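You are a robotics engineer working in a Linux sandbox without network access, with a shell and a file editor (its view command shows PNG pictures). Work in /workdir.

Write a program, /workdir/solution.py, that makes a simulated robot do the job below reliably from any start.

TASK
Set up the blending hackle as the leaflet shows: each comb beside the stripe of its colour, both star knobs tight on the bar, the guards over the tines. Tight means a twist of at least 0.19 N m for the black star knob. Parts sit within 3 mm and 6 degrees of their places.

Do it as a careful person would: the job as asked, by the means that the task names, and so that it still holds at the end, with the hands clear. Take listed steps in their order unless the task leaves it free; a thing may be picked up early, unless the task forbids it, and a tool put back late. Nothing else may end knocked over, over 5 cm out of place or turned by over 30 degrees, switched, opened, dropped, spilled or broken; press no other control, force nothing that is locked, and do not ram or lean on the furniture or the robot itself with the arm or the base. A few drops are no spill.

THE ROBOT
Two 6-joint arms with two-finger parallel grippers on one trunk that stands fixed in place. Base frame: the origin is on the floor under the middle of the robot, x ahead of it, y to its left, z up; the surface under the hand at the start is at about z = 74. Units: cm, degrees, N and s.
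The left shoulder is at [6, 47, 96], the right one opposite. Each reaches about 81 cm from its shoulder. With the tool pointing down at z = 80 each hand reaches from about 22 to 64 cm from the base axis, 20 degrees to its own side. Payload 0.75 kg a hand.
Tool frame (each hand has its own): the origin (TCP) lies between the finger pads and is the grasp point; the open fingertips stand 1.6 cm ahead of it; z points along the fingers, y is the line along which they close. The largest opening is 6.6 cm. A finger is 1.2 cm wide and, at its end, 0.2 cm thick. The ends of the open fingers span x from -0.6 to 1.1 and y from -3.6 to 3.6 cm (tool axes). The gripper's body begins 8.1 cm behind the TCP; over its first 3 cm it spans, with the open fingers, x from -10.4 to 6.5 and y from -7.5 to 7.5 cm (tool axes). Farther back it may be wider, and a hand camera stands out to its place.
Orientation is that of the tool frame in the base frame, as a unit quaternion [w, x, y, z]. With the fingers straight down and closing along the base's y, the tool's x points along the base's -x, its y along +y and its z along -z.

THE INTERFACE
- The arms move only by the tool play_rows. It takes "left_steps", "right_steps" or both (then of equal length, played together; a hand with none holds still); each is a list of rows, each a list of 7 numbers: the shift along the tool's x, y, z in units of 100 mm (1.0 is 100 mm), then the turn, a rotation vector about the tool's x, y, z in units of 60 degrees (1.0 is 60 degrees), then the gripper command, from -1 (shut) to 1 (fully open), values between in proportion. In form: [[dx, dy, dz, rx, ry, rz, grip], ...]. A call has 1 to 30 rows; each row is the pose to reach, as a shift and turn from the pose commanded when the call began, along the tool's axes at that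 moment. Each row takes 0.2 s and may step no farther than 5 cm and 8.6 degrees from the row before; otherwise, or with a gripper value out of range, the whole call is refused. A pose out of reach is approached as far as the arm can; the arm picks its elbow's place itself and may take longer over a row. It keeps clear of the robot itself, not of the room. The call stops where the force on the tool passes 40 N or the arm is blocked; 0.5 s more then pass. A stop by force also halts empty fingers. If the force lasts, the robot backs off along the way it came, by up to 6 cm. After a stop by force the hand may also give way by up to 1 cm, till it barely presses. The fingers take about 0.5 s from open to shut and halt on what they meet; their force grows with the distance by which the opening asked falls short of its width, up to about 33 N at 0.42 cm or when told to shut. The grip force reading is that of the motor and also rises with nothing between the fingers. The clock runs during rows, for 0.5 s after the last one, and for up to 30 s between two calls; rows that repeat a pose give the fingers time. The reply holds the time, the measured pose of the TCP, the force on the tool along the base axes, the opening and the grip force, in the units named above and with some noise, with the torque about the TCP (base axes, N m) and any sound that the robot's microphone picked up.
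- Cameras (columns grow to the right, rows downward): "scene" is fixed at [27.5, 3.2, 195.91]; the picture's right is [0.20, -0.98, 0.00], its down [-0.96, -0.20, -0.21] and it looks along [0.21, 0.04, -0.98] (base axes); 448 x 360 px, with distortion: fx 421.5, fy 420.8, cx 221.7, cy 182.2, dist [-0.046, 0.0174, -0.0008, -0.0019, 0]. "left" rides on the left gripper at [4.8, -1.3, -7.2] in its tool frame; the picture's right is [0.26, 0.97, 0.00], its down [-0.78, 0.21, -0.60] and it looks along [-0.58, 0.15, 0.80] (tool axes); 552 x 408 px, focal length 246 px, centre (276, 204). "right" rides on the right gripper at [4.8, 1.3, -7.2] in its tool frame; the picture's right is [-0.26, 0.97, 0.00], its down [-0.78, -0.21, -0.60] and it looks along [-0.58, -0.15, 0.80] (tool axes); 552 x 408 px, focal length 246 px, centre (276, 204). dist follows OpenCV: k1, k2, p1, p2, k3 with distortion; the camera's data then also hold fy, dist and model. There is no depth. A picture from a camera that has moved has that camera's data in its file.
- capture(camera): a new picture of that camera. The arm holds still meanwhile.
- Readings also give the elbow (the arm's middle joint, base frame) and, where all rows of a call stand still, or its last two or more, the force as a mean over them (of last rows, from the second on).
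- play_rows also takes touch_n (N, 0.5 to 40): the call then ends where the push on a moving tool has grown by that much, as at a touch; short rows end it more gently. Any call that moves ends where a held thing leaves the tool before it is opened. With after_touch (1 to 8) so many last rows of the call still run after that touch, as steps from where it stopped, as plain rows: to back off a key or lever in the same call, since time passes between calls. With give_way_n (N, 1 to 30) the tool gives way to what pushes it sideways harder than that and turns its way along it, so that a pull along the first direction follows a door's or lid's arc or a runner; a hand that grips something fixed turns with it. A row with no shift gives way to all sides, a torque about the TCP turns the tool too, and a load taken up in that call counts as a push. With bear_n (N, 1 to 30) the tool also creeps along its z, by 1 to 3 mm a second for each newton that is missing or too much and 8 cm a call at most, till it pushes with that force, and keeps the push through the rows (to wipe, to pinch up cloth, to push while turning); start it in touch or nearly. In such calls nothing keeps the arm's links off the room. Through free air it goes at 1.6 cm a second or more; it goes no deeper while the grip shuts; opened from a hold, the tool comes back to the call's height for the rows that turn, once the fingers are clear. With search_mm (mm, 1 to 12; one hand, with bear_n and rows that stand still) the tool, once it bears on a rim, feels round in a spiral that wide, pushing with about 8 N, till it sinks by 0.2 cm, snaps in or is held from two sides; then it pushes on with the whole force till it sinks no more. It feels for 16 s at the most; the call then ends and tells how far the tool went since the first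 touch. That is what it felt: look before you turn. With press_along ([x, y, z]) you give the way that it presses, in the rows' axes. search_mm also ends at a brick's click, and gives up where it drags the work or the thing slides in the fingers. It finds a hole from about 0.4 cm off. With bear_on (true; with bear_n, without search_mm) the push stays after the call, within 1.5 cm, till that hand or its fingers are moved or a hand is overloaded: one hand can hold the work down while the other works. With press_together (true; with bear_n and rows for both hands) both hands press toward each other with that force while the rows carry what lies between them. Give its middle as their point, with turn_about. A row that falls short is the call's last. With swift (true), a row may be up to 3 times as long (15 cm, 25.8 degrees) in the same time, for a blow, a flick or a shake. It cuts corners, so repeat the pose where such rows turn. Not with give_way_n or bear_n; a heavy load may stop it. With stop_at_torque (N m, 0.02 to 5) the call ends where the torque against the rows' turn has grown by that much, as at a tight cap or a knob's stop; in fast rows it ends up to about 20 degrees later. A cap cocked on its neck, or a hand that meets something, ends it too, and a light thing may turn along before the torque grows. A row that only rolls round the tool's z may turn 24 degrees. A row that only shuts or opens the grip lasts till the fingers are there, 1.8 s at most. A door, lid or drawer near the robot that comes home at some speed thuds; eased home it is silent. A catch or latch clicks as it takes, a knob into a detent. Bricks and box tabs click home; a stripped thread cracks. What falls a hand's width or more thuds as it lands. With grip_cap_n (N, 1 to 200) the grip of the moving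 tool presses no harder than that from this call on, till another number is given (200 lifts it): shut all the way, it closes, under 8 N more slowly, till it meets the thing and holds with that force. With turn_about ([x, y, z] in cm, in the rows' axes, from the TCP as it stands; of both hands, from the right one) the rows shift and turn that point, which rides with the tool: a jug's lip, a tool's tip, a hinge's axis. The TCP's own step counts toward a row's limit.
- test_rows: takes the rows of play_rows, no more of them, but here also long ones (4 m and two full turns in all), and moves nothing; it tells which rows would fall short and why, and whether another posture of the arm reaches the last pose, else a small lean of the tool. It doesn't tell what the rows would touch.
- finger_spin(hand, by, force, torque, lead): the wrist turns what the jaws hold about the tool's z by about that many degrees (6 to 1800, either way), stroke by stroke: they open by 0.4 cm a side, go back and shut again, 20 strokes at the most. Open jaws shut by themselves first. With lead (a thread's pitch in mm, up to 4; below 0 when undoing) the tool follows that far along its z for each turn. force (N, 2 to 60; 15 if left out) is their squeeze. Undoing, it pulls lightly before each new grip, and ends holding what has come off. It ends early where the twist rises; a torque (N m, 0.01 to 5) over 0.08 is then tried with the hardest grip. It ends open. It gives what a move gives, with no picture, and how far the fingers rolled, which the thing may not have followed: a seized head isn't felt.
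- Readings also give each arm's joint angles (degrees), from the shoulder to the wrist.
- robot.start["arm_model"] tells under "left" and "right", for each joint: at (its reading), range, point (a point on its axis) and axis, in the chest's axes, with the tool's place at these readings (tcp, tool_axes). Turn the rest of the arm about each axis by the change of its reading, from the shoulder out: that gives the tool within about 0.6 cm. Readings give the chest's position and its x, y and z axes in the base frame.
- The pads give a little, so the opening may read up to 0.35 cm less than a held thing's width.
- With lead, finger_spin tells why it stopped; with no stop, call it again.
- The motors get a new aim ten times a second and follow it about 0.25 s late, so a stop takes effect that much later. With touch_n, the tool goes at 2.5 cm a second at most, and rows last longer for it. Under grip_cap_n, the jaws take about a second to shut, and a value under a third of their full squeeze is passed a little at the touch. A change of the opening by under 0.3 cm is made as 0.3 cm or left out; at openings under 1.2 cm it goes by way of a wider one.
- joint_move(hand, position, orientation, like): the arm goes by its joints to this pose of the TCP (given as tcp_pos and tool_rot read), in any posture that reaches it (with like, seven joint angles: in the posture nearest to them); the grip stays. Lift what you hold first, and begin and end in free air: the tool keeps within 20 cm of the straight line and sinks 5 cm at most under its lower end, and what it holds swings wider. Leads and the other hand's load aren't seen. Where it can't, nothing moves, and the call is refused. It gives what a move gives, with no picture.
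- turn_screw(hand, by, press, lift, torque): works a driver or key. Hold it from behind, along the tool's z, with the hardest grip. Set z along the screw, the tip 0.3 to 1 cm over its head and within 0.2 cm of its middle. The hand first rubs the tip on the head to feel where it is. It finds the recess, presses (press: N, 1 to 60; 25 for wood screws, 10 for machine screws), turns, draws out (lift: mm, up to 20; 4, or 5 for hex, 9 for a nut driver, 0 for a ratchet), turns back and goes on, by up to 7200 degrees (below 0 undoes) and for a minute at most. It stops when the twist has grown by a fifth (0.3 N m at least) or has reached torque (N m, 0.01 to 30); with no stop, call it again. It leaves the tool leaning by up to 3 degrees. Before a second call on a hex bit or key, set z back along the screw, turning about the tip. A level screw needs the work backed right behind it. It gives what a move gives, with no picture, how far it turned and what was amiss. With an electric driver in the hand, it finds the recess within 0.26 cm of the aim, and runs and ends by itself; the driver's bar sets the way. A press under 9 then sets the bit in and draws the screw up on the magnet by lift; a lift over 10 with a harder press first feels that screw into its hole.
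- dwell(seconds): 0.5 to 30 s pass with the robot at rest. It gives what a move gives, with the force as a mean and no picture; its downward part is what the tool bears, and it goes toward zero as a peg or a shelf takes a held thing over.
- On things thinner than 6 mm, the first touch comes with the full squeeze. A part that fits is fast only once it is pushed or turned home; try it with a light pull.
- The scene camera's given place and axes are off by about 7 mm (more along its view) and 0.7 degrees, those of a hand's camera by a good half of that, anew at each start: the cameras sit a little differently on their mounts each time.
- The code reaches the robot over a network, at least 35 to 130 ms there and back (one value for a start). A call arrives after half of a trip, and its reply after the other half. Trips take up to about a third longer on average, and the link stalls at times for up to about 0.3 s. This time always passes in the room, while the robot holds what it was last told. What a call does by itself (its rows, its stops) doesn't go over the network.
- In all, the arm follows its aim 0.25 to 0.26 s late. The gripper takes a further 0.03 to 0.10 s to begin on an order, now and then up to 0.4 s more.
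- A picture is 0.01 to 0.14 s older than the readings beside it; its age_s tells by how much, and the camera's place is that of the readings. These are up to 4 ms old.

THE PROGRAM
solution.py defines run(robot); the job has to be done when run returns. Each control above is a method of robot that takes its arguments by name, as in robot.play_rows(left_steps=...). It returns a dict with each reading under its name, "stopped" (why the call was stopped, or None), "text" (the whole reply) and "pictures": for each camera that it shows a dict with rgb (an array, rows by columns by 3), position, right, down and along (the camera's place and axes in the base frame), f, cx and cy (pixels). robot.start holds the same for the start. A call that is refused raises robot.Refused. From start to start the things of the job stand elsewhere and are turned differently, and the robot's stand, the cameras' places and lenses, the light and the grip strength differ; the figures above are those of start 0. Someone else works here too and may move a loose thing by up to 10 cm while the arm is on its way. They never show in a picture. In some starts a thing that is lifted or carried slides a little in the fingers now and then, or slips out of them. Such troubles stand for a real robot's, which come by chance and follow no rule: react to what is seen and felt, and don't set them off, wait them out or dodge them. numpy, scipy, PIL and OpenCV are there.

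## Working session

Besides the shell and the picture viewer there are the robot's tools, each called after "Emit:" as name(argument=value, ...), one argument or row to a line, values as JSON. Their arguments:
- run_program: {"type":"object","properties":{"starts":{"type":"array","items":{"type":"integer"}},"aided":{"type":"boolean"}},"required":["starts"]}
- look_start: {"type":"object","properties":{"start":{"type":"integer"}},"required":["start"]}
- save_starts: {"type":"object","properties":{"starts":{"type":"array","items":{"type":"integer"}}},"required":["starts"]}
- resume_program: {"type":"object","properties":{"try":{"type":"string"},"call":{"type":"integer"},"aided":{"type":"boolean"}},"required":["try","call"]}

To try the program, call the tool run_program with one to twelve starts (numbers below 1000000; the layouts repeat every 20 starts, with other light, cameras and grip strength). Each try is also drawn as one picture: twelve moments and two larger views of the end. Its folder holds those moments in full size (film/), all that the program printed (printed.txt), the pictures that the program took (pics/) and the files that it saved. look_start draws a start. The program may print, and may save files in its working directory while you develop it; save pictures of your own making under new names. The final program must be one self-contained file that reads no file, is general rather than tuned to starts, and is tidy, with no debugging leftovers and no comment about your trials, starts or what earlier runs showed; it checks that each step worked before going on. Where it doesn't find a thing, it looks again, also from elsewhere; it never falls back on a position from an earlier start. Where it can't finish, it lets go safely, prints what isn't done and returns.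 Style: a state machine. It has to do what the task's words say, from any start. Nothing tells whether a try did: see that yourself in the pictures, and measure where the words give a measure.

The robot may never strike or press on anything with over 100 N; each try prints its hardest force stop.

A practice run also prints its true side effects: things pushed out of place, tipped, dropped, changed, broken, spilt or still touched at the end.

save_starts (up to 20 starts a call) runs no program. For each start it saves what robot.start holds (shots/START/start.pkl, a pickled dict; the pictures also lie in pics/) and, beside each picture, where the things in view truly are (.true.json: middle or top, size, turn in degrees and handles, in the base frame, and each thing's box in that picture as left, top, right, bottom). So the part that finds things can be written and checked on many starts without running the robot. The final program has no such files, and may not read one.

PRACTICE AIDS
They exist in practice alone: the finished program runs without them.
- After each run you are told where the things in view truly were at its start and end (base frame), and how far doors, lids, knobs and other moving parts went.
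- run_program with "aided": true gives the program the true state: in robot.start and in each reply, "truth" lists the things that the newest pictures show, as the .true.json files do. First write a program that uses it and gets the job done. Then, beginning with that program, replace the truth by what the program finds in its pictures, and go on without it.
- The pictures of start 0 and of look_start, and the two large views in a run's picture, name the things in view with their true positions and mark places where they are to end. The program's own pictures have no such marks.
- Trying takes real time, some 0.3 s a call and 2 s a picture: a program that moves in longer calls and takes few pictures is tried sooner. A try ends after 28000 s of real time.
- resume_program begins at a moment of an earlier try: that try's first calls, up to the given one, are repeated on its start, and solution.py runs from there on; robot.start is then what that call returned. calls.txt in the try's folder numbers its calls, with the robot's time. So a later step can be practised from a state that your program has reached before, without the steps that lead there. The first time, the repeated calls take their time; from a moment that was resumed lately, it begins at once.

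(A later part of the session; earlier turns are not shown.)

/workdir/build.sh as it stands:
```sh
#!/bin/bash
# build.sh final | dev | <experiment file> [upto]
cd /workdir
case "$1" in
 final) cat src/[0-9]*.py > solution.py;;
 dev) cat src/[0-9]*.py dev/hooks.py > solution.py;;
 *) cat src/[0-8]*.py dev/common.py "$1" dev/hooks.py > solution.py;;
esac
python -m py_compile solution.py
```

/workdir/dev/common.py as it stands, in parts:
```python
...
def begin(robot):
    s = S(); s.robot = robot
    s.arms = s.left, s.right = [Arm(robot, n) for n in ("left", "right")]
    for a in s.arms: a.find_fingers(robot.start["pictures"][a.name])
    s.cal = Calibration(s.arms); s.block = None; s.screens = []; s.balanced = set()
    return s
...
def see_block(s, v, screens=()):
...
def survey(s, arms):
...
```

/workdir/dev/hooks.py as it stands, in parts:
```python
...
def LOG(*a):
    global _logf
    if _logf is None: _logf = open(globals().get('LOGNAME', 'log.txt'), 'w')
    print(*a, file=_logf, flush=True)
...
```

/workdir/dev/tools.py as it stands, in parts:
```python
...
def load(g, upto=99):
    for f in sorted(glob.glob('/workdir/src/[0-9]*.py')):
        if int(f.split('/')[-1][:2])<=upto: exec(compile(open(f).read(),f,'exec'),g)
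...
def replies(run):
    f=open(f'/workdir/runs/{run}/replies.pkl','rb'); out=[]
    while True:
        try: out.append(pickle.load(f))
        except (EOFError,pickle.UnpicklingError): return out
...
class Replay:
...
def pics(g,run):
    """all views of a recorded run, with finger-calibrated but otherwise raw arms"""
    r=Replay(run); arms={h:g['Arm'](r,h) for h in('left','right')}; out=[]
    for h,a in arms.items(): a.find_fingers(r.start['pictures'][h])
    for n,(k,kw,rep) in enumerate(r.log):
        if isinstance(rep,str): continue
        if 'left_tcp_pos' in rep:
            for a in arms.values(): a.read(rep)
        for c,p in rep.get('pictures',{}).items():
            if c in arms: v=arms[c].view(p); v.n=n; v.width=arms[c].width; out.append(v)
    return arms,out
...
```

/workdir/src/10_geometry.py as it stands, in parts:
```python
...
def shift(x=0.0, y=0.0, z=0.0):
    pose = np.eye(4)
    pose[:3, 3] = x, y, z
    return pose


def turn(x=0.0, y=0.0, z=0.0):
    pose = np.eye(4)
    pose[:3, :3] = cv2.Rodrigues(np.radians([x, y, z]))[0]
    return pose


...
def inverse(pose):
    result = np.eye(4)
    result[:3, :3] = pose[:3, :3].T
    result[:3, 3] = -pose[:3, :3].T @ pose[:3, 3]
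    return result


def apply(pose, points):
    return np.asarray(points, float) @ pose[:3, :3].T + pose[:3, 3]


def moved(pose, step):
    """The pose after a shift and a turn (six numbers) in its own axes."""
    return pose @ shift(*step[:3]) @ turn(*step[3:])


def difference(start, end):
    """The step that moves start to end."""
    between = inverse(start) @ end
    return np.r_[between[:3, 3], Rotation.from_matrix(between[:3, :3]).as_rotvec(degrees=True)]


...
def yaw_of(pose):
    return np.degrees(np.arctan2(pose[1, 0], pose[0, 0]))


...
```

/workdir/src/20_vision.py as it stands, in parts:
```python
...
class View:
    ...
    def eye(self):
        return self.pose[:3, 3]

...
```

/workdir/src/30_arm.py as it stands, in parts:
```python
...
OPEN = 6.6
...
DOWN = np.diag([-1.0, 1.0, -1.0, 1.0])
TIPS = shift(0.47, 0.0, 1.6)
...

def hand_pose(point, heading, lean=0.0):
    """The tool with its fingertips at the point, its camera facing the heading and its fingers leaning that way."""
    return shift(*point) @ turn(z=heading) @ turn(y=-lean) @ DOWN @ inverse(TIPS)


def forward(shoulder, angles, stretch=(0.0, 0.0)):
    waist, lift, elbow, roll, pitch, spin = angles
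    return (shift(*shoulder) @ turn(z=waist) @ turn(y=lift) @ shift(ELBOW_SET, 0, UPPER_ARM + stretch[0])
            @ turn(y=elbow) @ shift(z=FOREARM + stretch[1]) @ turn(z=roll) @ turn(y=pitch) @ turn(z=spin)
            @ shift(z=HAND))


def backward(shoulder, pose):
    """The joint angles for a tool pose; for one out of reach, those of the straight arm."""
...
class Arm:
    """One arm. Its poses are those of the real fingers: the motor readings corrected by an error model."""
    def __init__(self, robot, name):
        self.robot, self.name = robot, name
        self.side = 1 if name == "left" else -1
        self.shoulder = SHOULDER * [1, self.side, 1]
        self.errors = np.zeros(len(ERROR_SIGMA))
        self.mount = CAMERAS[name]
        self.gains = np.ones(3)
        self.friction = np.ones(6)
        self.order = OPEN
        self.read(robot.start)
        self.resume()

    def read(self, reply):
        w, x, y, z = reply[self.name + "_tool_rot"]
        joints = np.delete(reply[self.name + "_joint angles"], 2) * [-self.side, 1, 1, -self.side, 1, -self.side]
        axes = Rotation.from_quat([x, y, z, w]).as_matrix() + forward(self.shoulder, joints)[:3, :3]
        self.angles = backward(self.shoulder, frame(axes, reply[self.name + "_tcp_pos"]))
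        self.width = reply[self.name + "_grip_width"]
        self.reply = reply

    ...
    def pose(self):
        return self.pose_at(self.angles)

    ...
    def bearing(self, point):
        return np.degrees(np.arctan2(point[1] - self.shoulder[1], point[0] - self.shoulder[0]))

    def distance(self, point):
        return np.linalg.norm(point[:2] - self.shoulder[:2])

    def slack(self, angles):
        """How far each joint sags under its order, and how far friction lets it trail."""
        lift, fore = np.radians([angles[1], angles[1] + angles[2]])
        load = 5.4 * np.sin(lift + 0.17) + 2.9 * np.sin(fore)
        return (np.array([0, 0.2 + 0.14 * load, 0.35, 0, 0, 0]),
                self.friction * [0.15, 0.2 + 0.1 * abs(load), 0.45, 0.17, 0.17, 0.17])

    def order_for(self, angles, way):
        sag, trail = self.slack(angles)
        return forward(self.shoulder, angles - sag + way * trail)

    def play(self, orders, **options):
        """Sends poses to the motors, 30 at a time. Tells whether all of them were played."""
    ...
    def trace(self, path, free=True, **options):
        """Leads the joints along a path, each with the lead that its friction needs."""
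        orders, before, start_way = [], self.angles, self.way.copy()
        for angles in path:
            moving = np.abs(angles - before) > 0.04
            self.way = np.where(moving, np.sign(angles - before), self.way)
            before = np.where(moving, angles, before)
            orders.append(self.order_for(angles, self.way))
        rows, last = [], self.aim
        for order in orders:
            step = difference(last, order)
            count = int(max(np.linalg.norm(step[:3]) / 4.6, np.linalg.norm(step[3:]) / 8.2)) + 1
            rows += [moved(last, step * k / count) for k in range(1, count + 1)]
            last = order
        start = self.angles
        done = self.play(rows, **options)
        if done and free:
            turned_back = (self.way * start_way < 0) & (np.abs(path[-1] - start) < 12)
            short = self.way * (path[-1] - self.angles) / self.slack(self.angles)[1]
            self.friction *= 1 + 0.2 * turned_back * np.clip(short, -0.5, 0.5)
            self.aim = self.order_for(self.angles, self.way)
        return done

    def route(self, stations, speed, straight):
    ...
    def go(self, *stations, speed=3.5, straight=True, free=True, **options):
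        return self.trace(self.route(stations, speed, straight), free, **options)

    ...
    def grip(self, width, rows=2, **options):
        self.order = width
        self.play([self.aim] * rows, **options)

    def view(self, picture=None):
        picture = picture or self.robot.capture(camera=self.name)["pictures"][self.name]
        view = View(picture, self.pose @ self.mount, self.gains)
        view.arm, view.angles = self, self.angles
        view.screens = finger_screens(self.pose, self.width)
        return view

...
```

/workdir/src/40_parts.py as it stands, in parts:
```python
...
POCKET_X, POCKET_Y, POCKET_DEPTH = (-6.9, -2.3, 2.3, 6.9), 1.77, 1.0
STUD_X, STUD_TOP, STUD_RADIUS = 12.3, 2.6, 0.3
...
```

View /workdir/tmp/a.png

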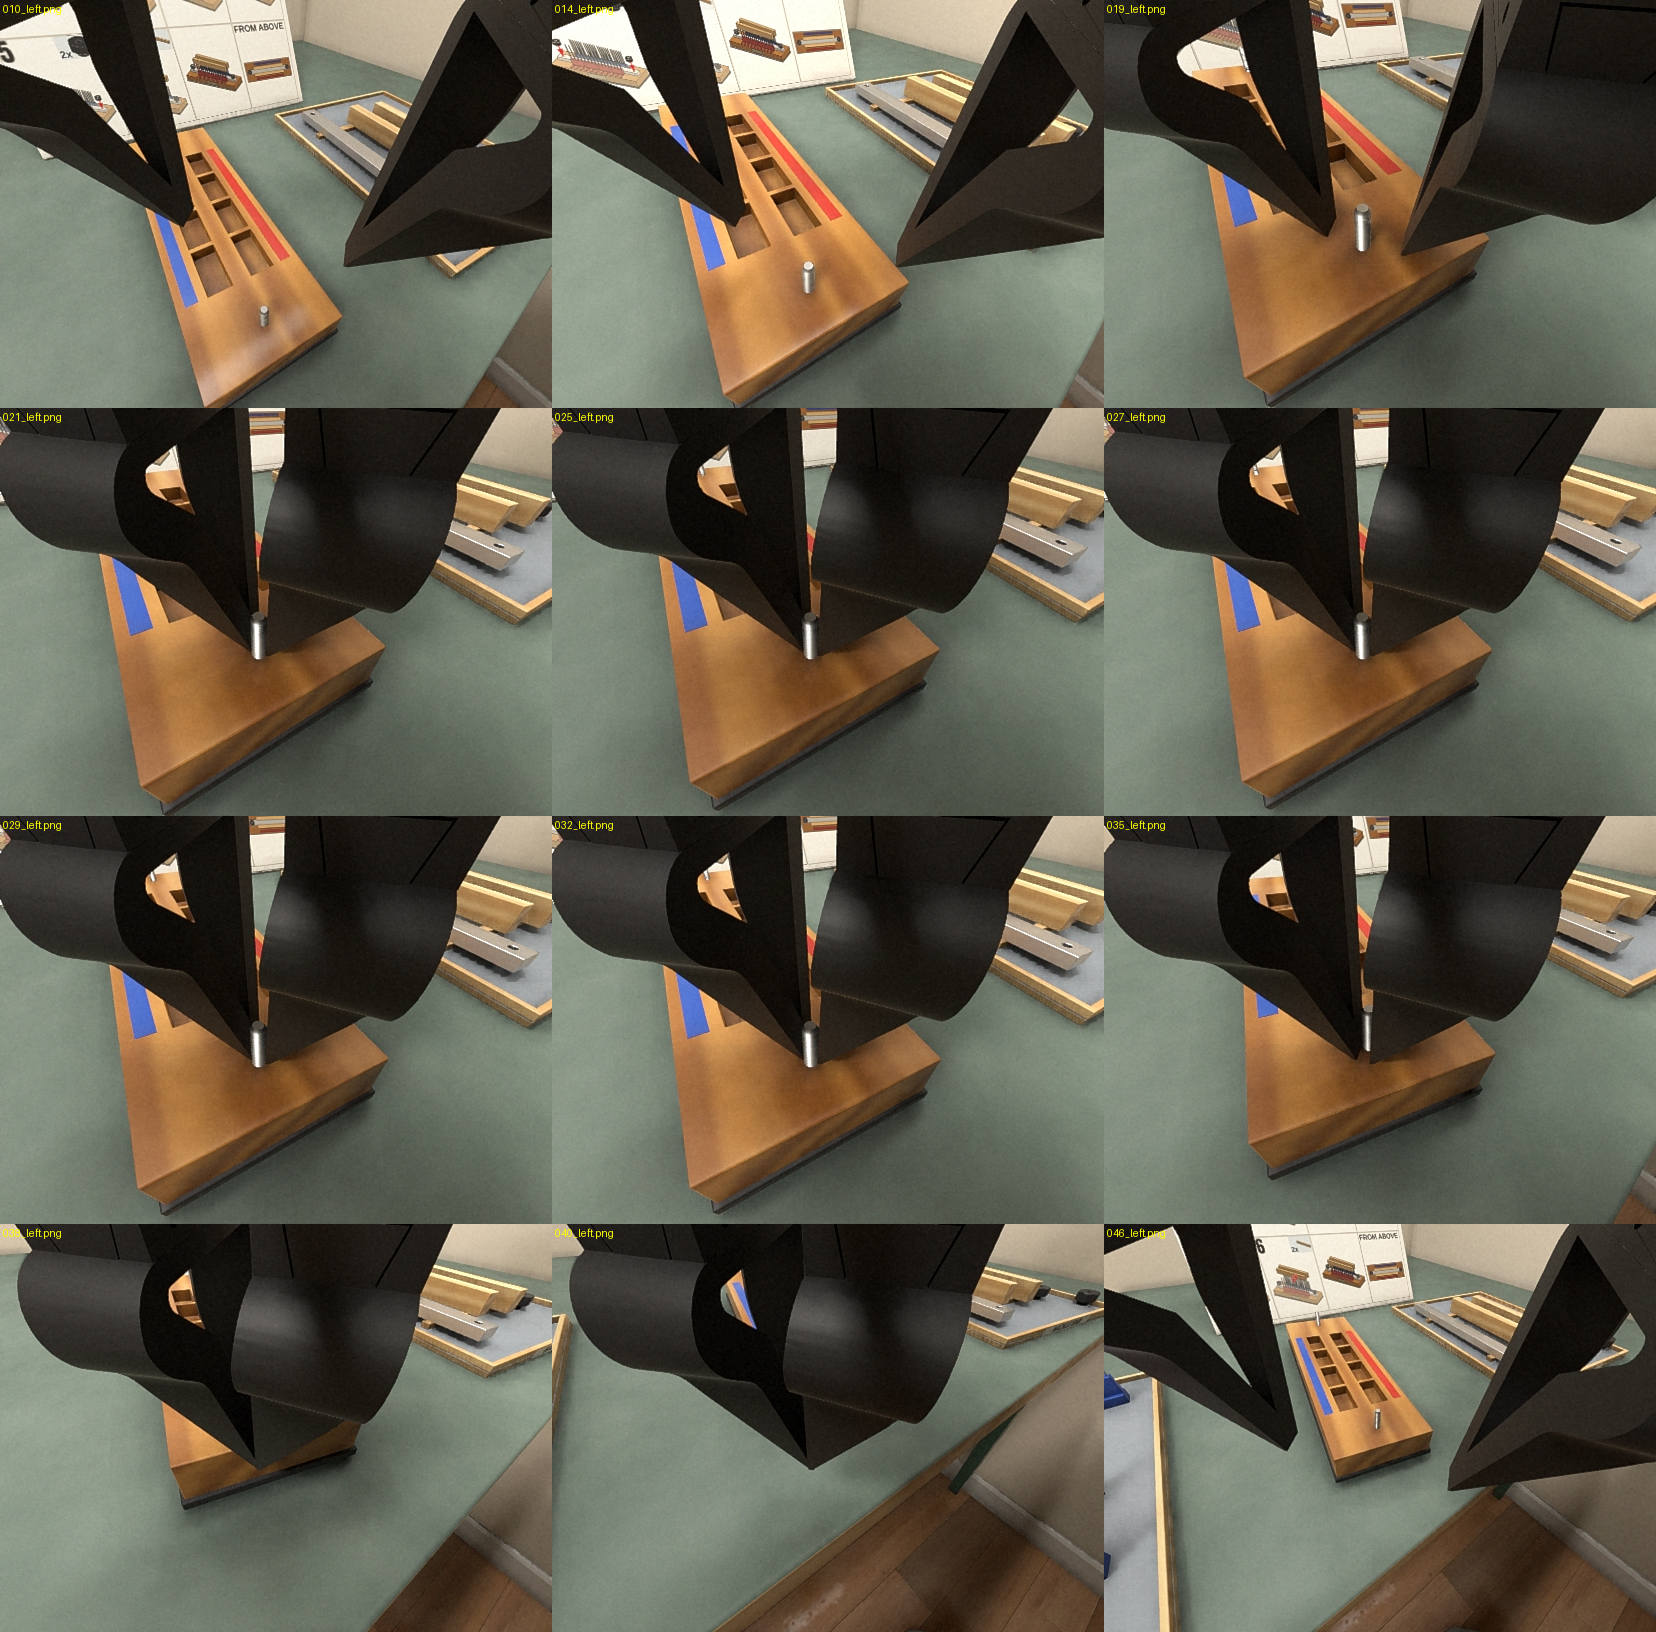

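```bash
cd /workdir; sed -n '/#16/,$p' runs/010_start4/log.txt | grep -v '^left\|^right\|^chest\|view' | cut -c1-200; python - <<'E'
import sys; sys.path.insert(0,'dev')
from tools import *
for r in ('010_start0','010_start4'):
  for i,(k,kw,rep) in enumerate(replies(r)):
    if i and rep.get('stopped'): print(i,rep['stopped'], [l for l in rep['text'].split('\n') if not l.startswith(('left','right','chest'))])
E
```

```text
  #17 grip l (0, 4) {} -> 0.53 21.6
#19 dwell {'seconds': 0.5} clock: 23.3
clock: 23.3
  #20 t24 l rows 3 tip [40.22  8.17 77.79] miss [-0.05  0.02 -0.33] dq [ 0.04  0.28  0.17 -0.17 -0.4  -0.36] w 0.53 F [-0.3, 3.8, -9.4] contact
  #22 t26 l rows 3 tip [40.19  8.28 77.82] miss [-0.07  0.12 -0.8 ] dq [ 0.11  0.75  0.26 -0.2  -0.69 -0.28] w 0.53 F [1.2, 2.2, -13.2] contact
  #24 t27 l rows 5 tip [40.18  8.46 77.95] miss [-0.08  0.3  -1.17] dq [ 0.15  1.22  0.13  0.06 -0.46 -0.47] w 0.53 F [6.0, -4.5, -15.2] contact
  #26 t29 l rows 6 tip [40.11  8.52 78.11] miss [-0.16  0.36 -1.51] dq [ 0.13  1.63  0.06  0.06 -0.41 -0.54] w 0.53 F [5.8, -3.6, -16.4] contact
  #28 t30 l rows 3 tip [40.12  8.49 78.11] miss [-0.14  0.33 -0.51] dq [ 0.15  0.43  0.24 -0.05  0.16 -0.42] w 0.53 F [6.6, -4.6, -4.0] contact
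  #29 t32 l rows 4 tip [39.21  9.24 78.19] miss [ 1.12  0.53 -0.43] dq [ 1.25  0.77 -0.53  0.36 -0.58 -0.5 ] w 0.53 F [16.2, -12.4, -8.5] contact
  #31 t34 l rows 6 tip [37.61 10.23 78.32] miss [ 1.71  0.97 -0.3 ] dq [ 2.15  0.45 -0.17  0.4  -0.97 -0.69] w 0.36 F [17.4, -9.7, -7.4] contact
#33 play_rows {} clock: 35.3
  #33 t35 l rows 7 tip [33.92  9.78 78.22] miss [ 0.92 -0.22 -0.39] dq [ 0.94  1.5  -1.89 -0.52  0.38  0.41] w 0.0 F [-3.1, 3.0, 0.0] contact
  #35 t37 l rows 4 tip [32.95  9.95 77.49] miss [-0.05 -0.05 -0.13] dq [ 0.    0.25 -0.17 -0.27  0.08  0.18] w 0.0 F [6.4, -7.2, -5.0] contact
  #36 grip l (3, 3) {} -> 3.0 0.0
  #37 t40 l rows 6 tip [32.81  9.92 86.94] miss [-0.19 -0.08  0.32] dq [-0.25 -0.71  0.51 -0.   -0.39 -0.11] w 3.0 F [0.8, 0.3, -5.3] 
  #38 grip l (6.6,) {} -> 6.61 0.0
block [53.74  5.86 76.86] -13.7 tilt 1.4 share 0.74 n 226 surprise 3.4 resid [ 0.06 -0.01 -0.24 -1.26  0.63 -0.11]
  #40 t44 l rows 14 tip [ 29.96  39.94 105.11] miss [-0.04 -0.06  0.11] dq [-0.38 -0.06 -0.16  0.25  0.19 -0.25] w 6.61 F [6.7, -1.5, 2.9] 
real time 41
31 stopped in row 5 (left hand): the held thing left the tool; the commanded pose is now the measured one ['clock: 37.6', 'stopped in row 5 (left hand): the held thing left the tool; the commanded pose is now the measured one']
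33 stopped in row 4 (left hand): the held thing left the tool; the commanded pose is now the measured one ['clock: 35.3', 'stopped in row 4 (left hand): the held thing left the tool; the commanded pose is now the measured one']
```

```bash
cd /workdir
cat > tmp/cmd.py <<'E'
import sys; sys.path.insert(0,'dev')
from tools import *; load(globals())
for run in sys.argv[1:]:
    L=replies(run); r=Replay(run); a=Arm(r,'left')
    C=DOWN.copy(); C[:3,3]=a.pose[:3,3]+[0,0,.45]; c=backward(a.shoulder,C); print('start e',a.angles-c)
    for i,(k,kw,rep) in enumerate(L):
        if not i or isinstance(rep,str): continue
        q0=a.angles
        if 'left_tcp_pos' in rep: a.read(rep)
        if k=='play_rows' and 'left_steps' in kw:
            C=moved(C,np.array(kw['left_steps'][-1][:6])*[10,10,10,60,60,60])
            if rep['stopped']: C=a.pose.copy()
        c1=backward(a.shoulder,C)
        if k!='capture' or abs(a.angles-q0).max()>.03: print(i,k[:4],'dc',c1-c,'dq',a.angles-q0,'e',a.angles-c1)
        c=c1
E
python tmp/cmd.py 010_start0 010_start4 | grep -v '^2[0-9] \|^3[0-2] '
```

```text
start e [-0.02  1.07 -0.44  0.03  1.02 -0.18]
1 play dc [-75.58 -26.05  23.45   5.93  -6.94 -75.25] dq [-74.51 -25.88  22.71   4.97  -6.83 -74.1 ] e [ 1.05  1.24 -1.18 -0.93  1.13  0.97]
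3 play dc [ 27.62  25.06 -26.02   0.86  10.05 118.59] dq [ 26.68  24.68 -25.47   1.28  10.11 117.66] e [ 0.11  0.86 -0.63 -0.51  1.2   0.04]
5 play dc [-42.98  15.07 -15.61  -2.16  -2.51 -43.51] dq [-42.6   15.21 -16.31  -2.17  -2.29 -43.19] e [ 0.49  1.   -1.33 -0.52  1.41  0.37]
7 play dc [ -6.25  37.93 -26.9    3.68 -15.43 -42.21] dq [ -6.45  37.78 -26.83   3.59 -14.93 -42.11] e [ 0.29  0.85 -1.26 -0.62  1.91  0.47]
9 play dc [-0.01  1.94  7.6  -0.34 -9.66 -0.06] dq [ -0.28   1.48   7.72  -0.19 -10.01  -0.45] e [ 0.02  0.39 -1.14 -0.47  1.57  0.08]
10 play dc [ 0.51 -2.12 -0.72  0.39 -0.19  0.68] dq [ 0.4  -0.07 -0.29  0.29 -0.39  0.76] e [-0.09  2.44 -0.72 -0.56  1.37  0.16]
11 play dc [-0.44  0.07  0.92 -0.42  0.61 -0.7 ] dq [-0.26 -0.5   0.47 -0.4   0.47 -0.7 ] e [ 0.08  1.87 -1.16 -0.54  1.23  0.16]
13 play dc [ 0.43  4.9   2.    0.61 -5.37  0.58] dq [ 0.03  2.94  1.82  0.21 -4.93  0.46] e [-0.32 -0.09 -1.34 -0.95  1.68  0.04]
14 play dc [ 0.08 -2.16  0.83  0.14 -0.5  -0.42] dq [ 0.01 -0.61  1.29  0.06 -1.   -0.39] e [-0.39  1.46 -0.89 -1.04  1.19  0.07]
15 play dc [ 0.11  2.08 -1.34  0.09  0.85  0.47] dq [ 0.01  0.39 -0.87  0.08  0.72  0.42] e [-0.48 -0.23 -0.41 -1.05  1.06  0.02]
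17 play dc [0. 0. 0. 0. 0. 0.] dq [-0.01 -0.02  0.07 -0.03 -0.13  0.17] e [-0.49 -0.25 -0.35 -1.08  0.93  0.19]
19 dwel dc [0. 0. 0. 0. 0. 0.] dq [0. 0. 0. 0. 0. 0.] e [-0.49 -0.25 -0.35 -1.08  0.93  0.19]
33 play dc [ -1.1  -12.02  20.35   0.12  -9.63  -0.49] dq [ -1.12 -10.98  19.85   0.6   -9.5   -0.94] e [-0.02  1.04 -0.5   0.48  0.13 -0.45]
35 play dc [ 0.28  2.52  0.24 -0.2  -1.46  0.15] dq [ 0.3   0.95  0.57 -0.5  -1.87  0.54] e [-0.   -0.53 -0.17  0.18 -0.28 -0.06]
36 play dc [0. 0. 0. 0. 0. 0.] dq [ 0.01 -0.    0.05 -0.26  0.02  0.22] e [ 0.01 -0.53 -0.11 -0.08 -0.26  0.16]
37 play dc [ -0.4  -10.37  -4.86  -0.07  14.43   0.06] dq [-0.38 -8.78 -4.62  0.03 14.53 -0.03] e [ 0.02  1.05  0.13  0.02 -0.16  0.07]
38 play dc [0. 0. 0. 0. 0. 0.] dq [-0.04 -0.01 -0.2  -0.    0.16 -0.08] e [-0.01  1.05 -0.07  0.02  0.01 -0.01]
40 play dc [ 37.25 -40.92  11.65  -0.    38.93 -15.7 ] dq [ 37.79 -42.04  12.34  -0.88  37.74 -14.75] e [ 0.53 -0.08  0.62 -0.86 -1.18  0.94]
start e [-0.01  0.7  -0.17  0.02  0.46  0.26]
1 play dc [ 20.56 -41.21  38.54   5.54  -6.38  20.51] dq [ 20.76 -41.01  38.23   5.07  -6.48  20.47] e [ 0.19  0.9  -0.48 -0.45  0.36  0.22]
3 play dc [ 27.65  24.61 -26.01  -6.86   8.64 117.31] dq [ 27.39  24.05 -25.45  -6.53   8.67 117.27] e [-0.07  0.33  0.09 -0.12  0.39  0.18]
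5 play dc [-42.78  15.74 -16.77  -2.75  -3.   -43.46] dq [-42.63  15.77 -16.64  -2.33  -3.   -43.29] e [0.08 0.35 0.22 0.3  0.4  0.34]
7 play dc [ -2.04  19.55   6.72   3.11 -24.52 -42.77] dq [ -2.16  19.45   6.17   2.85 -24.05 -42.65] e [-0.04  0.25 -0.34  0.04  0.87  0.47]
9 play dc [  0.44   3.33   5.26   0.15 -10.02  -0.26] dq [ 0.25  3.3   5.06  0.13 -9.84 -0.48] e [-0.23  0.23 -0.54  0.03  1.05  0.25]
10 play dc [-0.35 -1.86  0.46  0.03 -0.28  0.56] dq [ 0.04 -0.34  0.87 -0.13 -0.83  0.46] e [ 0.16  1.74 -0.12 -0.14  0.5   0.15]
11 play dc [-0.12  1.88 -1.3   0.15  0.86 -0.54] dq [-0.18  0.19 -0.49  0.21  0.4  -0.28] e [ 0.1   0.05  0.69 -0.08  0.04  0.41]
13 play dc [ 0.44  3.23  2.33  0.03 -4.97  0.42] dq [ 0.32  3.12  1.48  0.14 -4.41  0.4 ] e [-0.02 -0.06 -0.15  0.02  0.6   0.4 ]
14 play dc [-0.44  0.1   0.06 -0.4  -0.27 -0.53] dq [-0.01  0.01 -0.02  0.01  0.01 -0.45] e [ 0.4  -0.15 -0.23  0.44  0.88  0.48]
15 play dc [-0.16  0.09  0.09 -0.12 -0.28  0.41] dq [ 0.04 -0.08  0.15 -0.13 -0.42  0.47] e [ 0.6  -0.32 -0.17  0.42  0.74  0.53]
17 play dc [0. 0. 0. 0. 0. 0.] dq [-0.31 -0.    0.02  0.01 -0.25 -0.42] e [ 0.29 -0.32 -0.15  0.43  0.49  0.11]
19 dwel dc [0. 0. 0. 0. 0. 0.] dq [-0.   -0.03  0.06 -0.   -0.08  0.  ] e [ 0.29 -0.35 -0.09  0.43  0.41  0.11]
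33 play dc [-0.74 -0.86  4.66  0.13 -2.   -1.34] dq [-3.54 -2.49  4.94 -0.68 -1.77 -1.44] e [ 0. -0.  0.  0.  0. -0.]
35 play dc [-1.08 -1.1   2.53  0.67 -1.93 -0.52] dq [-0.93 -0.1   1.95  0.27 -1.69 -0.26] e [ 0.15  0.99 -0.58 -0.4   0.24  0.26]
36 play dc [0. 0. 0. 0. 0. 0.] dq [-0.02 -0.05  0.15  0.16 -0.12 -0.1 ] e [ 0.13  0.94 -0.43 -0.24  0.12  0.16]
37 play dc [-0.26 -9.79 -4.88 -0.28 13.71  0.3 ] dq [-0.32 -9.82 -3.84 -0.08 13.04  0.06] e [ 0.06  0.91  0.61 -0.04 -0.55 -0.08]
38 play dc [0. 0. 0. 0. 0. 0.] dq [-0.1  -0.03 -0.25  0.11  0.58 -0.17] e [-0.03  0.89  0.36  0.07  0.03 -0.25]
40 play dc [ 37.25 -42.24  16.95   0.08  30.8  -11.45] dq [ 37.53 -43.16  16.91  -0.55  30.13 -10.56] e [ 0.25 -0.03  0.33 -0.56 -0.64  0.63]
```

```bash
cd /workdir; python - <<'E'
import sys; sys.path.insert(0,'dev')
from tools import *
L=replies('010_start0'); k,kw,rep=L[4]; print(k,{a:(b if a!='pictures' else {c:{d:e for d,e in p.items() if d!='rgb'} for c,p in b.items()}) for a,b in rep.items()}); print(L[3][2].keys(), L[3][2]['left_tcp_pos'],L[3][2]['left_tool_rot'])
E
cat > dev/ex8.py <<'E'

def run(robot):
    s = begin(robot); a = s.left
    P = hand_pose((36, 8, 92), -70, 5)
    a.go(P, straight=False)
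    C = a.aim.copy(); c = backward(a.shoulder, C)
    def send(cs, tag):
        nonlocal C, c
        rows = [(difference(C, forward(a.shoulder, x)) / [10, 10, 10, 60, 60, 60]).tolist() + [1] for x in cs]
        q = a.angles; a.read(robot.play_rows(left_steps=rows)); C = forward(a.shoulder, cs[-1])
        LOG('%-6s t%.1f' % (tag, a.reply['clock']), 'dc', cs[-1] - c, 'dq', a.angles - q, 'e', a.angles - cs[-1]); c = cs[-1]
    def wait(n=2):
        for _ in range(n):
            q = a.angles; a.read(robot.dwell(seconds=.5)); LOG('wait   t%.1f' % a.reply['clock'], ' ' * 40, 'dq', a.angles - q, 'e', a.angles - c)
    wait(3)
    send(list(np.linspace(c, c + [8, 6, 6, 8, -8, 15], 6)[1:]), 'big'); wait(3)
    send(list(np.linspace(c, c - [8, 6, 6, 8, -8, 15], 12)[1:]), 'slow'); wait(2)
    for sign in (1, -1):
        for k in range(6):
            send([c + sign * np.array([.1, .4, .25, .1, .1, .1])], 'step')
        wait(1)
    for j in (0, 3, 4):
        for d in (.3, -.3, .3):
            send([c + d * np.eye(6)[j]], 'one')
E
./build.sh dev/ex8.py
```

```text
capture {'stopped': None, 'text': 'taken', 'taken': '', 'pictures': {'left': {'position': array([ 40.79,  50.57, 117.47]), 'right': array([0.97, 0.25, 0.02]), 'down': array([ 0.21, -0.84,  0.51]), 'along': array([ 0.14, -0.49, -0.86]), 'f': 246.0, 'cx': 276.0, 'cy': 204.0, 'age_s': 0.044}}}
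dict_keys(['stopped', 'text', 'clock', 'left_tcp_pos', 'left_tool_rot', 'left_contact_force', 'left_torque', 'left_grip_width', 'left_grip_force', 'left_joint angles', 'left_elbow', 'right_tcp_pos', 'right_tool_rot', 'right_contact_force', 'right_torque', 'right_grip_width', 'right_grip_force', 'right_joint angles', 'right_elbow', "left joints allow a turn about the tool's z of", 'chest position', 'chest axes', 'pictures']) [41.86, 46.52, 109.83] [-0.042, 0.708, 0.704, 0.035]
```

Emit:
run_program(
  starts=[0,4],
)

```text
start 0: the program ran to its end; ended at 38 s after 34 calls; force stops 0; side effects: none; picture: runs/011_start0/film.png
truly, at the start (base frame, cm): hackle block middle [55.4, -0.4, 76.8], turned -6.0 degrees; fine blue comb middle [67.7, 37.7, 79.2], turned 63.0 degrees; fine blue comb middle [56.2, 35.3, 79.2], turned 127.0 degrees; fine blue comb middle [43.9, 28.5, 79.2], turned -96.0 degrees; fine blue comb middle [65.0, 26.8, 79.2], turned -91.0 degrees; coarse red comb middle [62.3, 35.0, 79.2], turned -95.0 degrees; coarse red comb middle [49.0, 38.6, 79.2], turned -115.0 degrees; coarse red comb middle [49.7, 28.7, 79.2], turned 145.0 degrees; coarse red comb middle [40.4, 36.9, 79.2], turned 72.0 degrees; clamp bar middle [53.8, -22.5, 75.9], turned -8.0 degrees; tine guard middle [53.0, -28.5, 76.6], turned -8.0 degrees; tine guard middle [51.6, -32.9, 76.6], turned -8.0 degrees; black star knob middle [37.7, -40.5, 75.5], turned 33.0 degrees; black star knob middle [43.0, -37.0, 75.5], turned -30.0 degrees; hackle bar tray middle [52.6, -30.9, 74.6], turned -98.0 degrees
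truly, at the end (base frame, cm): hackle block middle [55.4, -0.4, 76.8], turned -6.0 degrees; fine blue comb middle [67.7, 37.7, 79.2], turned 63.0 degrees; fine blue comb middle [56.2, 35.3, 79.2], turned 127.0 degrees; fine blue comb middle [43.9, 28.5, 79.2], turned -96.0 degrees; fine blue comb middle [65.0, 26.8, 79.2], turned -91.0 degrees; coarse red comb middle [62.3, 35.0, 79.2], turned -95.0 degrees; coarse red comb middle [49.0, 38.6, 79.2], turned -115.0 degrees; coarse red comb middle [49.7, 28.7, 79.2], turned 145.0 degrees; coarse red comb middle [40.4, 36.9, 79.2], turned 72.0 degrees; clamp bar middle [53.8, -22.5, 75.9], turned -8.0 degrees; tine guard middle [53.0, -28.5, 76.6], turned -8.0 degrees; tine guard middle [51.6, -32.9, 76.6], turned -8.0 degrees; black star knob middle [37.7, -40.5, 75.5], turned 33.0 degrees; black star knob middle [43.0, -37.0, 75.5], turned -30.0 degrees; hackle comb tray middle [53.3, 35.5, 74.6], turned -93.0 degrees; hackle bar tray middle [52.6, -30.9, 74.6], turned -98.0 degrees

start 4: the program ran to its end; ended at 34 s after 34 calls; force stops 0; side effects: none; picture: runs/011_start4/film.png
truly, at the start (base frame, cm): hackle block middle [51.9, 5.6, 76.8], turned -14.0 degrees; fine blue comb middle [55.2, 42.9, 79.2], turned -180.0 degrees; fine blue comb middle [50.8, 35.3, 79.2], turned -119.0 degrees; fine blue comb middle [32.5, 29.4, 79.2], turned 96.0 degrees; fine blue comb middle [60.4, 24.7, 79.2], turned -18.0 degrees; coarse red comb middle [59.1, 29.9, 79.2], turned -44.0 degrees; coarse red comb middle [40.7, 40.0, 79.2], turned -163.0 degrees; coarse red comb middle [41.6, 24.5, 79.2], turned 84.0 degrees; coarse red comb middle [35.0, 35.3, 79.2], turned 89.0 degrees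; clamp bar middle [52.6, -23.1, 75.9], turned 11.0 degrees; tine guard middle [49.2, -31.1, 76.6], turned -6.0 degrees; tine guard middle [43.5, -35.9, 76.5], turned 178.0 degrees; black star knob middle [34.4, -47.6, 75.3], turned -178.0 degrees; black star knob middle [45.5, -42.7, 75.5], turned -156.0 degrees; hackle comb tray middle [46.7, 32.0, 74.6], turned -93.0 degrees; hackle bar tray middle [48.9, -33.6, 74.6], turned -96.0 degrees
truly, at the end (base frame, cm): hackle block middle [51.9, 5.6, 76.8], turned -14.0 degrees; fine blue comb middle [55.2, 42.9, 79.2], turned -180.0 degrees; fine blue comb middle [50.8, 35.3, 79.2], turned -119.0 degrees; fine blue comb middle [32.5, 29.4, 79.2], turned 96.0 degrees; fine blue comb middle [60.4, 24.7, 79.2], turned -18.0 degrees; coarse red comb middle [59.1, 29.9, 79.2], turned -44.0 degrees; coarse red comb middle [40.7, 40.0, 79.2], turned -163.0 degrees; coarse red comb middle [41.6, 24.5, 79.2], turned 84.0 degrees; coarse red comb middle [35.0, 35.3, 79.2], turned 89.0 degrees; clamp bar middle [52.6, -23.1, 75.9], turned 11.0 degrees; tine guard middle [49.2, -31.1, 76.6], turned -6.0 degrees; tine guard middle [43.5, -35.9, 76.5], turned 178.0 degrees; black star knob middle [34.4, -47.6, 75.3], turned -178.0 degrees; black star knob middle [45.5, -42.7, 75.5], turned -156.0 degrees; hackle comb tray middle [46.7, 32.0, 74.6], turned -93.0 degrees; hackle bar tray middle [48.9, -33.6, 74.6], turned -96.0 degrees
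```

```bash
cd /workdir; grep -v '^#' runs/011_start0/log.txt | cut -c1-150;  grep -v '^#' runs/011_start4/log.txt | cut -c1-14,54-150
```

```text
  #1 t6 l rows 25 tip [36.15  7.77 92.12] miss [ 0.15 -0.23  0.12] dq [ 0.01  0.21 -0.56 -0.09 -0.03 -0.11] w 6.6 F [-0.9, 1.1, 2.5] 
wait   t6.7                                          dq [-0.02  0.06 -0.06  0.04  0.07 -0.03] e [0.13 0.3  0.74 0.21 0.24 0.14]
wait   t7.8                                          dq [-0.01  0.03 -0.01  0.    0.03 -0.01] e [0.12 0.33 0.72 0.21 0.28 0.13]
wait   t8.9                                          dq [ 0.    0.04 -0.05  0.    0.06 -0.  ] e [0.12 0.37 0.68 0.21 0.34 0.13]
big    t10.5 dc [ 8.  6.  6.  8. -8. 15.] dq [ 7.79  5.49  6.43  7.74 -8.53 14.73] e [-0.09 -0.14  1.11 -0.05 -0.2  -0.14]
wait   t11.6                                          dq [-0.02  0.01  0.09  0.12 -0.1  -0.01] e [-0.11 -0.12  1.19  0.07 -0.3  -0.15]
wait   t12.7                                          dq [ 0.    0.05  0.04  0.   -0.09 -0.01] e [-0.11 -0.07  1.23  0.08 -0.39 -0.16]
wait   t13.8                                          dq [ 0.    0.03  0.   -0.01  0.02  0.  ] e [-0.11 -0.04  1.23  0.07 -0.36 -0.16]
slow   t16.6 dc [ -8.  -6.  -6.  -8.   8. -15.] dq [ -7.98  -4.12  -6.13  -7.76   8.45 -14.82] e [-0.09  1.84  1.11  0.31  0.08  0.02]
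wait   t17.7                                          dq [-0.01  0.01 -0.1   0.    0.09 -0.02] e [-0.1   1.85  1.01  0.31  0.17  0.  ]
wait   t18.8                                          dq [ 0.01 -0.05  0.04 -0.04 -0.1   0.02] e [-0.09  1.8   1.05  0.27  0.06  0.02]
step   t19.6 dc [0.1  0.4  0.25 0.1  0.1  0.1 ] dq [ 0.02  0.01 -0.1  -0.04  0.3   0.03] e [-0.17  1.4   0.7   0.13  0.27 -0.05]
step   t20.4 dc [0.1  0.4  0.25 0.1  0.1  0.1 ] dq [ 0.04 -0.04 -0.01 -0.    0.05  0.09] e [-0.23  0.96  0.44  0.03  0.22 -0.06]
step   t21.2 dc [0.1  0.4  0.25 0.1  0.1  0.1 ] dq [ 0.17 -0.03  0.45  0.23 -0.06  0.09] e [-0.16  0.53  0.64  0.16  0.06 -0.07]
step   t22.0 dc [0.1  0.4  0.25 0.1  0.1  0.1 ] dq [ 0.14  0.05  0.43 -0.08  0.06  0.15] e [-0.12  0.18  0.82 -0.02  0.02 -0.01]
step   t22.8 dc [0.1  0.4  0.25 0.1  0.1  0.1 ] dq [ 0.01  0.13  0.31  0.16 -0.09  0.04] e [-0.21 -0.09  0.88  0.04 -0.17 -0.07]
step   t23.6 dc [0.1  0.4  0.25 0.1  0.1  0.1 ] dq [0.02 0.39 0.15 0.15 0.03 0.04] e [-0.29 -0.1   0.77  0.09 -0.23 -0.13]
wait   t24.6                                          dq [-0.01  0.06 -0.04  0.04  0.1  -0.02] e [-0.3  -0.04  0.74  0.14 -0.13 -0.16]
step   t25.4 dc [-0.1  -0.4  -0.25 -0.1  -0.1  -0.1 ] dq [ 0.03  0.04  0.09 -0.02  0.08  0.04] e [-0.17  0.4   1.08  0.22  0.04 -0.02]
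step   t26.2 dc [-0.1  -0.4  -0.25 -0.1  -0.1  -0.1 ] dq [-0.03  0.   -0.1  -0.21 -0.04  0.  ] e [-0.1   0.8   1.23  0.1   0.11  0.08]
step   t27.1 dc [-0.1  -0.4  -0.25 -0.1  -0.1  -0.1 ] dq [-0.03  0.03 -0.16 -0.01 -0.2  -0.03] e [-0.03  1.23  1.32  0.2   0.01  0.15]
step   t27.9 dc [-0.1  -0.4  -0.25 -0.1  -0.1  -0.1 ] dq [ 0.04 -0.03 -0.48 -0.06  0.11  0.05] e [0.11 1.6  1.09 0.23 0.22 0.31]
step   t28.6 dc [-0.1  -0.4  -0.25 -0.1  -0.1  -0.1 ] dq [-0.02 -0.27 -0.14 -0.27  0.   -0.04] e [0.18 1.73 1.2  0.06 0.32 0.36]
step   t29.4 dc [-0.1  -0.4  -0.25 -0.1  -0.1  -0.1 ] dq [-0.26 -0.75 -0.03  0.06 -0.42 -0.31] e [ 0.02  1.38  1.42  0.22 -0.    0.15]
wait   t30.5                                          dq [-0.01 -0.03 -0.05  0.02 -0.03 -0.02] e [ 0.01  1.35  1.36  0.24 -0.03  0.13]
one    t31.3 dc [0.3 0.  0.  0.  0.  0. ] dq [ 0.18 -0.06  0.03 -0.04 -0.12  0.18] e [-0.11  1.29  1.4   0.2  -0.15  0.31]
one    t32.1 dc [-0.3  0.   0.   0.   0.   0. ] dq [-0.05 -0.   -0.03  0.06  0.04 -0.29] e [ 0.13  1.28  1.36  0.26 -0.12  0.03]
one    t33.0 dc [0.3 0.  0.  0.  0.  0. ] dq [-0.05 -0.06  0.05  0.02 -0.09  0.  ] e [-0.21  1.22  1.41  0.28 -0.21  0.03]
one    t33.8 dc [0.  0.  0.  0.3 0.  0. ] dq [ 0.13 -0.   -0.06 -0.    0.06  0.07] e [-0.09  1.22  1.35 -0.03 -0.15  0.1 ]
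one    t34.5 dc [ 0.   0.   0.  -0.3  0.   0. ] dq [ 0.01  0.   -0.04 -0.    0.04  0.01] e [-0.08  1.22  1.31  0.27 -0.11  0.11]
one    t35.4 dc [0.  0.  0.  0.3 0.  0. ] dq [ 0.   -0.01 -0.02  0.    0.03 -0.  ] e [-0.08  1.21  1.29 -0.03 -0.08  0.11]
one    t36.1 dc [0.  0.  0.  0.  0.3 0. ] dq [-0.01  0.02 -0.05  0.06  0.05 -0.03] e [-0.09  1.23  1.24  0.03 -0.33  0.08]
one    t37.0 dc [ 0.   0.   0.   0.  -0.3  0. ] dq [ 0.03 -0.03  0.03 -0.04 -0.07  0.05] e [-0.06  1.2   1.27 -0.01 -0.1   0.12]
one    t37.8 dc [0.  0.  0.  0.  0.3 0. ] dq [-0.   -0.04  0.04 -0.   -0.04  0.  ] e [-0.06  1.16  1.31 -0.01 -0.44  0.13]
real time 20
  #1 t3 l rows  0.1  -0.31] dq [ 0.05  0.26  0.17  0.01 -0.04 -0.31] w 6.61 F [1.1, -1.7, 4.2] 
wait   t4.2   dq [ 0.01  0.06 -0.07  0.    0.11  0.  ] e [-0.14  0.3  -0.17  0.17  0.28 -0.17]
wait   t5.3   dq [-0.    0.04 -0.01 -0.02  0.02  0.  ] e [-0.15  0.34 -0.18  0.15  0.3  -0.16]
wait   t6.3   dq [ 0.01 -0.07  0.18 -0.05 -0.11 -0.04] e [-0.13  0.27 -0.    0.11  0.19 -0.2 ]
big    t7.9 dc.83  6.1   7.6  -8.25 15.36] e [-0.09  0.1   0.1  -0.3  -0.06  0.16]
wait   t8.9   dq [ 0.01  0.02  0.05  0.   -0.07  0.  ] e [-0.08  0.12  0.15 -0.29 -0.13  0.16]
wait   t10.0   dq [ 0.01  0.02  0.05  0.   -0.07  0.  ] e [-0.07  0.14  0.2  -0.29 -0.2   0.16]
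wait   t11.0   dq [ 0.   -0.01  0.06 -0.   -0.05  0.  ] e [-0.07  0.13  0.25 -0.29 -0.25  0.16]
slow   t13.8 d-7.91  -4.25  -5.59  -7.47   8.25 -14.72] e [0.02 1.88 0.67 0.24 0.01 0.44]
wait   t14.8   dq [-0.03  0.03 -0.17  0.    0.14 -0.03] e [-0.01  1.91  0.5   0.24  0.15  0.4 ]
wait   t15.9   dq [-0.   -0.07  0.03  0.02 -0.07 -0.01] e [-0.01  1.84  0.53  0.26  0.07  0.39]
step   t16.7 d0.01  0.   -0.05 -0.05  0.04  0.01] e [-0.1   1.45  0.24  0.11  0.02  0.3 ]
step   t17.4 d0.01 -0.07  0.39  0.2  -0.08  0.02] e [-0.19  0.98  0.38  0.2  -0.17  0.22]
step   t18.2 d0.23  0.06  0.28  0.   -0.05  0.2 ] e [-0.06  0.63  0.4   0.11 -0.32  0.32]
step   t18.9 d0.   -0.01  0.09 -0.02  0.07  0.05] e [-0.16  0.22  0.25 -0.01 -0.34  0.28]
step   t19.7 d0.15  0.39  0.17 -0.    0.26  0.1 ] e [-0.11  0.21  0.17 -0.11 -0.19  0.28]
step   t20.4 d0.    0.45 -0.04  0.4   0.25  0.02] e [-0.2   0.26 -0.13  0.19 -0.03  0.2 ]
wait   t21.5   dq [ 0.01  0.09 -0.03 -0.03  0.2   0.02] e [-0.19  0.35 -0.16  0.16  0.17  0.23]
step   t22.4 d dq [-0.02 -0.05  0.1  -0.07  0.1   0.04] e [-0.11  0.7   0.19  0.19  0.37  0.36]
step   t23.1 d dq [ 0.04  0.03 -0.05 -0.13 -0.32  0.07] e [0.04 1.14 0.39 0.16 0.15 0.53]
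step   t23.9 d dq [-0.11 -0.07  0.04 -0.04 -0.09 -0.05] e [0.03 1.47 0.68 0.22 0.16 0.58]
step   t24.6 d dq [-0.18  0.01 -0.55  0.09  0.01 -0.61] e [-0.05  1.88  0.37  0.4   0.27  0.07]
step   t25.4 d dq [-0.02 -0.46  0.04  0.   -0.49 -0.02] e [ 0.03  1.81  0.66  0.51 -0.12  0.15]
step   t26.2 d dq [-0.01 -0.4  -0.55 -0.38  0.19  0.03] e [0.12 1.81 0.36 0.23 0.18 0.29]
wait   t27.2   dq [ 0.   -0.12  0.07 -0.04 -0.12  0.02] e [0.12 1.69 0.43 0.19 0.06 0.3 ]
one    t28.0 d0.04  0.03  0.02 -0.04  0.01] e [-0.16  1.65  0.46  0.2   0.02  0.32]
one    t28.7 d0.01  0.03 -0.1   0.    0.08 -0.01] e [0.13 1.67 0.35 0.2  0.09 0.31]
one    t29.5 d0.02 -0.05  0.    0.03 -0.04] e [-0.21  1.69  0.3   0.2   0.12  0.27]
one    t30.2 d0.04  0.02 -0.   -0.02  0.08] e [-0.03  1.64  0.32 -0.1   0.1   0.35]
one    t31.0 d0.01  0.   -0.04 -0.    0.04  0.01] e [-0.02  1.65  0.28  0.2   0.14  0.35]
one    t31.8 d0.05  0.02 -0.04 -0.04  0.13] e [ 0.04  1.6   0.3  -0.14  0.1   0.49]
one    t32.5 d0.01 -0.01  0.04  0.09  0.01] e [ 0.07  1.59  0.29 -0.1  -0.11  0.5 ]
one    t33.3 d0.   -0.02 -0.03  0.    0.05 -0.  ] e [ 0.07  1.58  0.26 -0.1   0.24  0.5 ]
one    t34.0 d0.05 -0.13  0.    0.13 -0.  ] e [ 0.07  1.63  0.13 -0.1   0.06  0.5 ]
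real time 18
```

```bash
cd /workdir
python - <<'E'
s=open('src/30_arm.py').read()
s=s.replace("""        return (np.array([0, 0.2 + 0.14 * load, 0.35, 0, 0, 0]),
                self.friction * [0.15, 0.2 + 0.1 * abs(load), 0.45, 0.17, 0.17, 0.17])""","""        return (np.array([0, 0.2 + 0.14 * load, 0.35, 0, 0, 0]),
                np.array([0.06, 0.16 + 0.095 * abs(load), 0.2, 0.06, 0.06, 0.06]))""")
s=s.replace("        self.friction = np.ones(6)\n","")
s=s.replace("orders, before, start_way = [], self.angles, self.way.copy()","orders, before = [], self.angles")
a=s.index("        start = self.angles\n"); b=s.index("        return done\n")
s=s[:a]+"""        done = self.play(rows, **options)
        if done and free:
            drift = difference(self.aim, self.order_for(self.angles, self.way))
            self.aim = moved(self.aim, drift * (1.0 if np.linalg.norm(drift[:3]) > 0.5 else 0.6))
"""+s[b:]
s=s.replace('''def hand_pose(point, heading, lean=0.0):
    """The tool with its fingertips at the point, its camera facing the heading and its fingers leaning that way."""
    return shift(*point) @ turn(z=heading) @ turn(y=-lean) @ DOWN @ inverse(TIPS)
''','''def hand_pose(point, heading, lean=0.0, towards=None):
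    """The tool with its fingertips at the point, its camera facing the heading and its fingers leaning.

    They point away from the wrist towards the heading, unless another bearing is given."""
    towards = heading if towards is None else towards
    return shift(*point) @ turn(z=towards) @ turn(y=-lean) @ turn(z=heading - towards) @ DOWN @ inverse(TIPS)
''')
open('src/30_arm.py','w').write(s)
E
cat > dev/ex9.py <<'E'

def run(robot):
    s = begin(robot); a = s.left
    survey(s, [s.left])
    k = min((1, -1), key=lambda k: a.distance(apply(s.block, (k * STUD_X, 0, 0))))
    def pull(spot, h, lean, towards, path, grip, depth):
        at = lambda P, z: apply(P, (*spot, z))
        HP = lambda p: hand_pose(p, h, lean, towards)
        a.go(HP(at(s.block, 6)), straight=False); P = see_block(s, a.view())
        if P is None: P = s.block
        a.order = grip
        a.go(HP(at(P, 2)), HP(at(P, depth)), speed=1, free=depth > -.9)
        if grip: a.grip(0, 4)
        a.view()
        p = at(P, depth)
        for step in path:
            p = p + [*step, 0]
            ok = a.go(HP(p), speed=1, free=False); a.view()
            if not ok: break
        a.go(HP((a.pose @ TIPS)[:3, 3]), free=False)
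        if grip: a.grip(3, 3)
        a.go(HP((a.pose @ TIPS)[:3, 3] + [0, 0, 9])); a.grip(OPEN); see_block(s, a.view())
    yaw = yaw_of(s.block) + (0 if k < 0 else 180)
    d = np.array([np.cos(np.radians(yaw)), np.sin(np.radians(yaw))]); n = np.array([-d[1], d[0]])
    if s.block[1, 3] > 2.5:
        pull((k * STUD_X, 0), yaw - 90, 0, None, [-4 * d, -4 * d], 3, .3)
        pull((k * STUD_X, 0), yaw, 0, None, [-5 * n, -5 * n, -5 * n, -5 * n], 3, .3)
    else:
        y = POCKET_Y * -k
        pull((k * 7.5, y), yaw - 90, 10, a.bearing(apply(s.block, (k * 7.5, y, 0))), [-4 * d, -4 * d, -4 * d], 0, -1.1)
        pull((k * 8, y), yaw, 4, a.bearing(apply(s.block, (k * 7.5, y, 0))), [-5 * n, -5 * n], 0, -1.1)
    a.go(hand_pose((30, 40, 105), 0, 0), straight=False)
E
./build.sh dev/ex9.py
```

```text
(no output)
```

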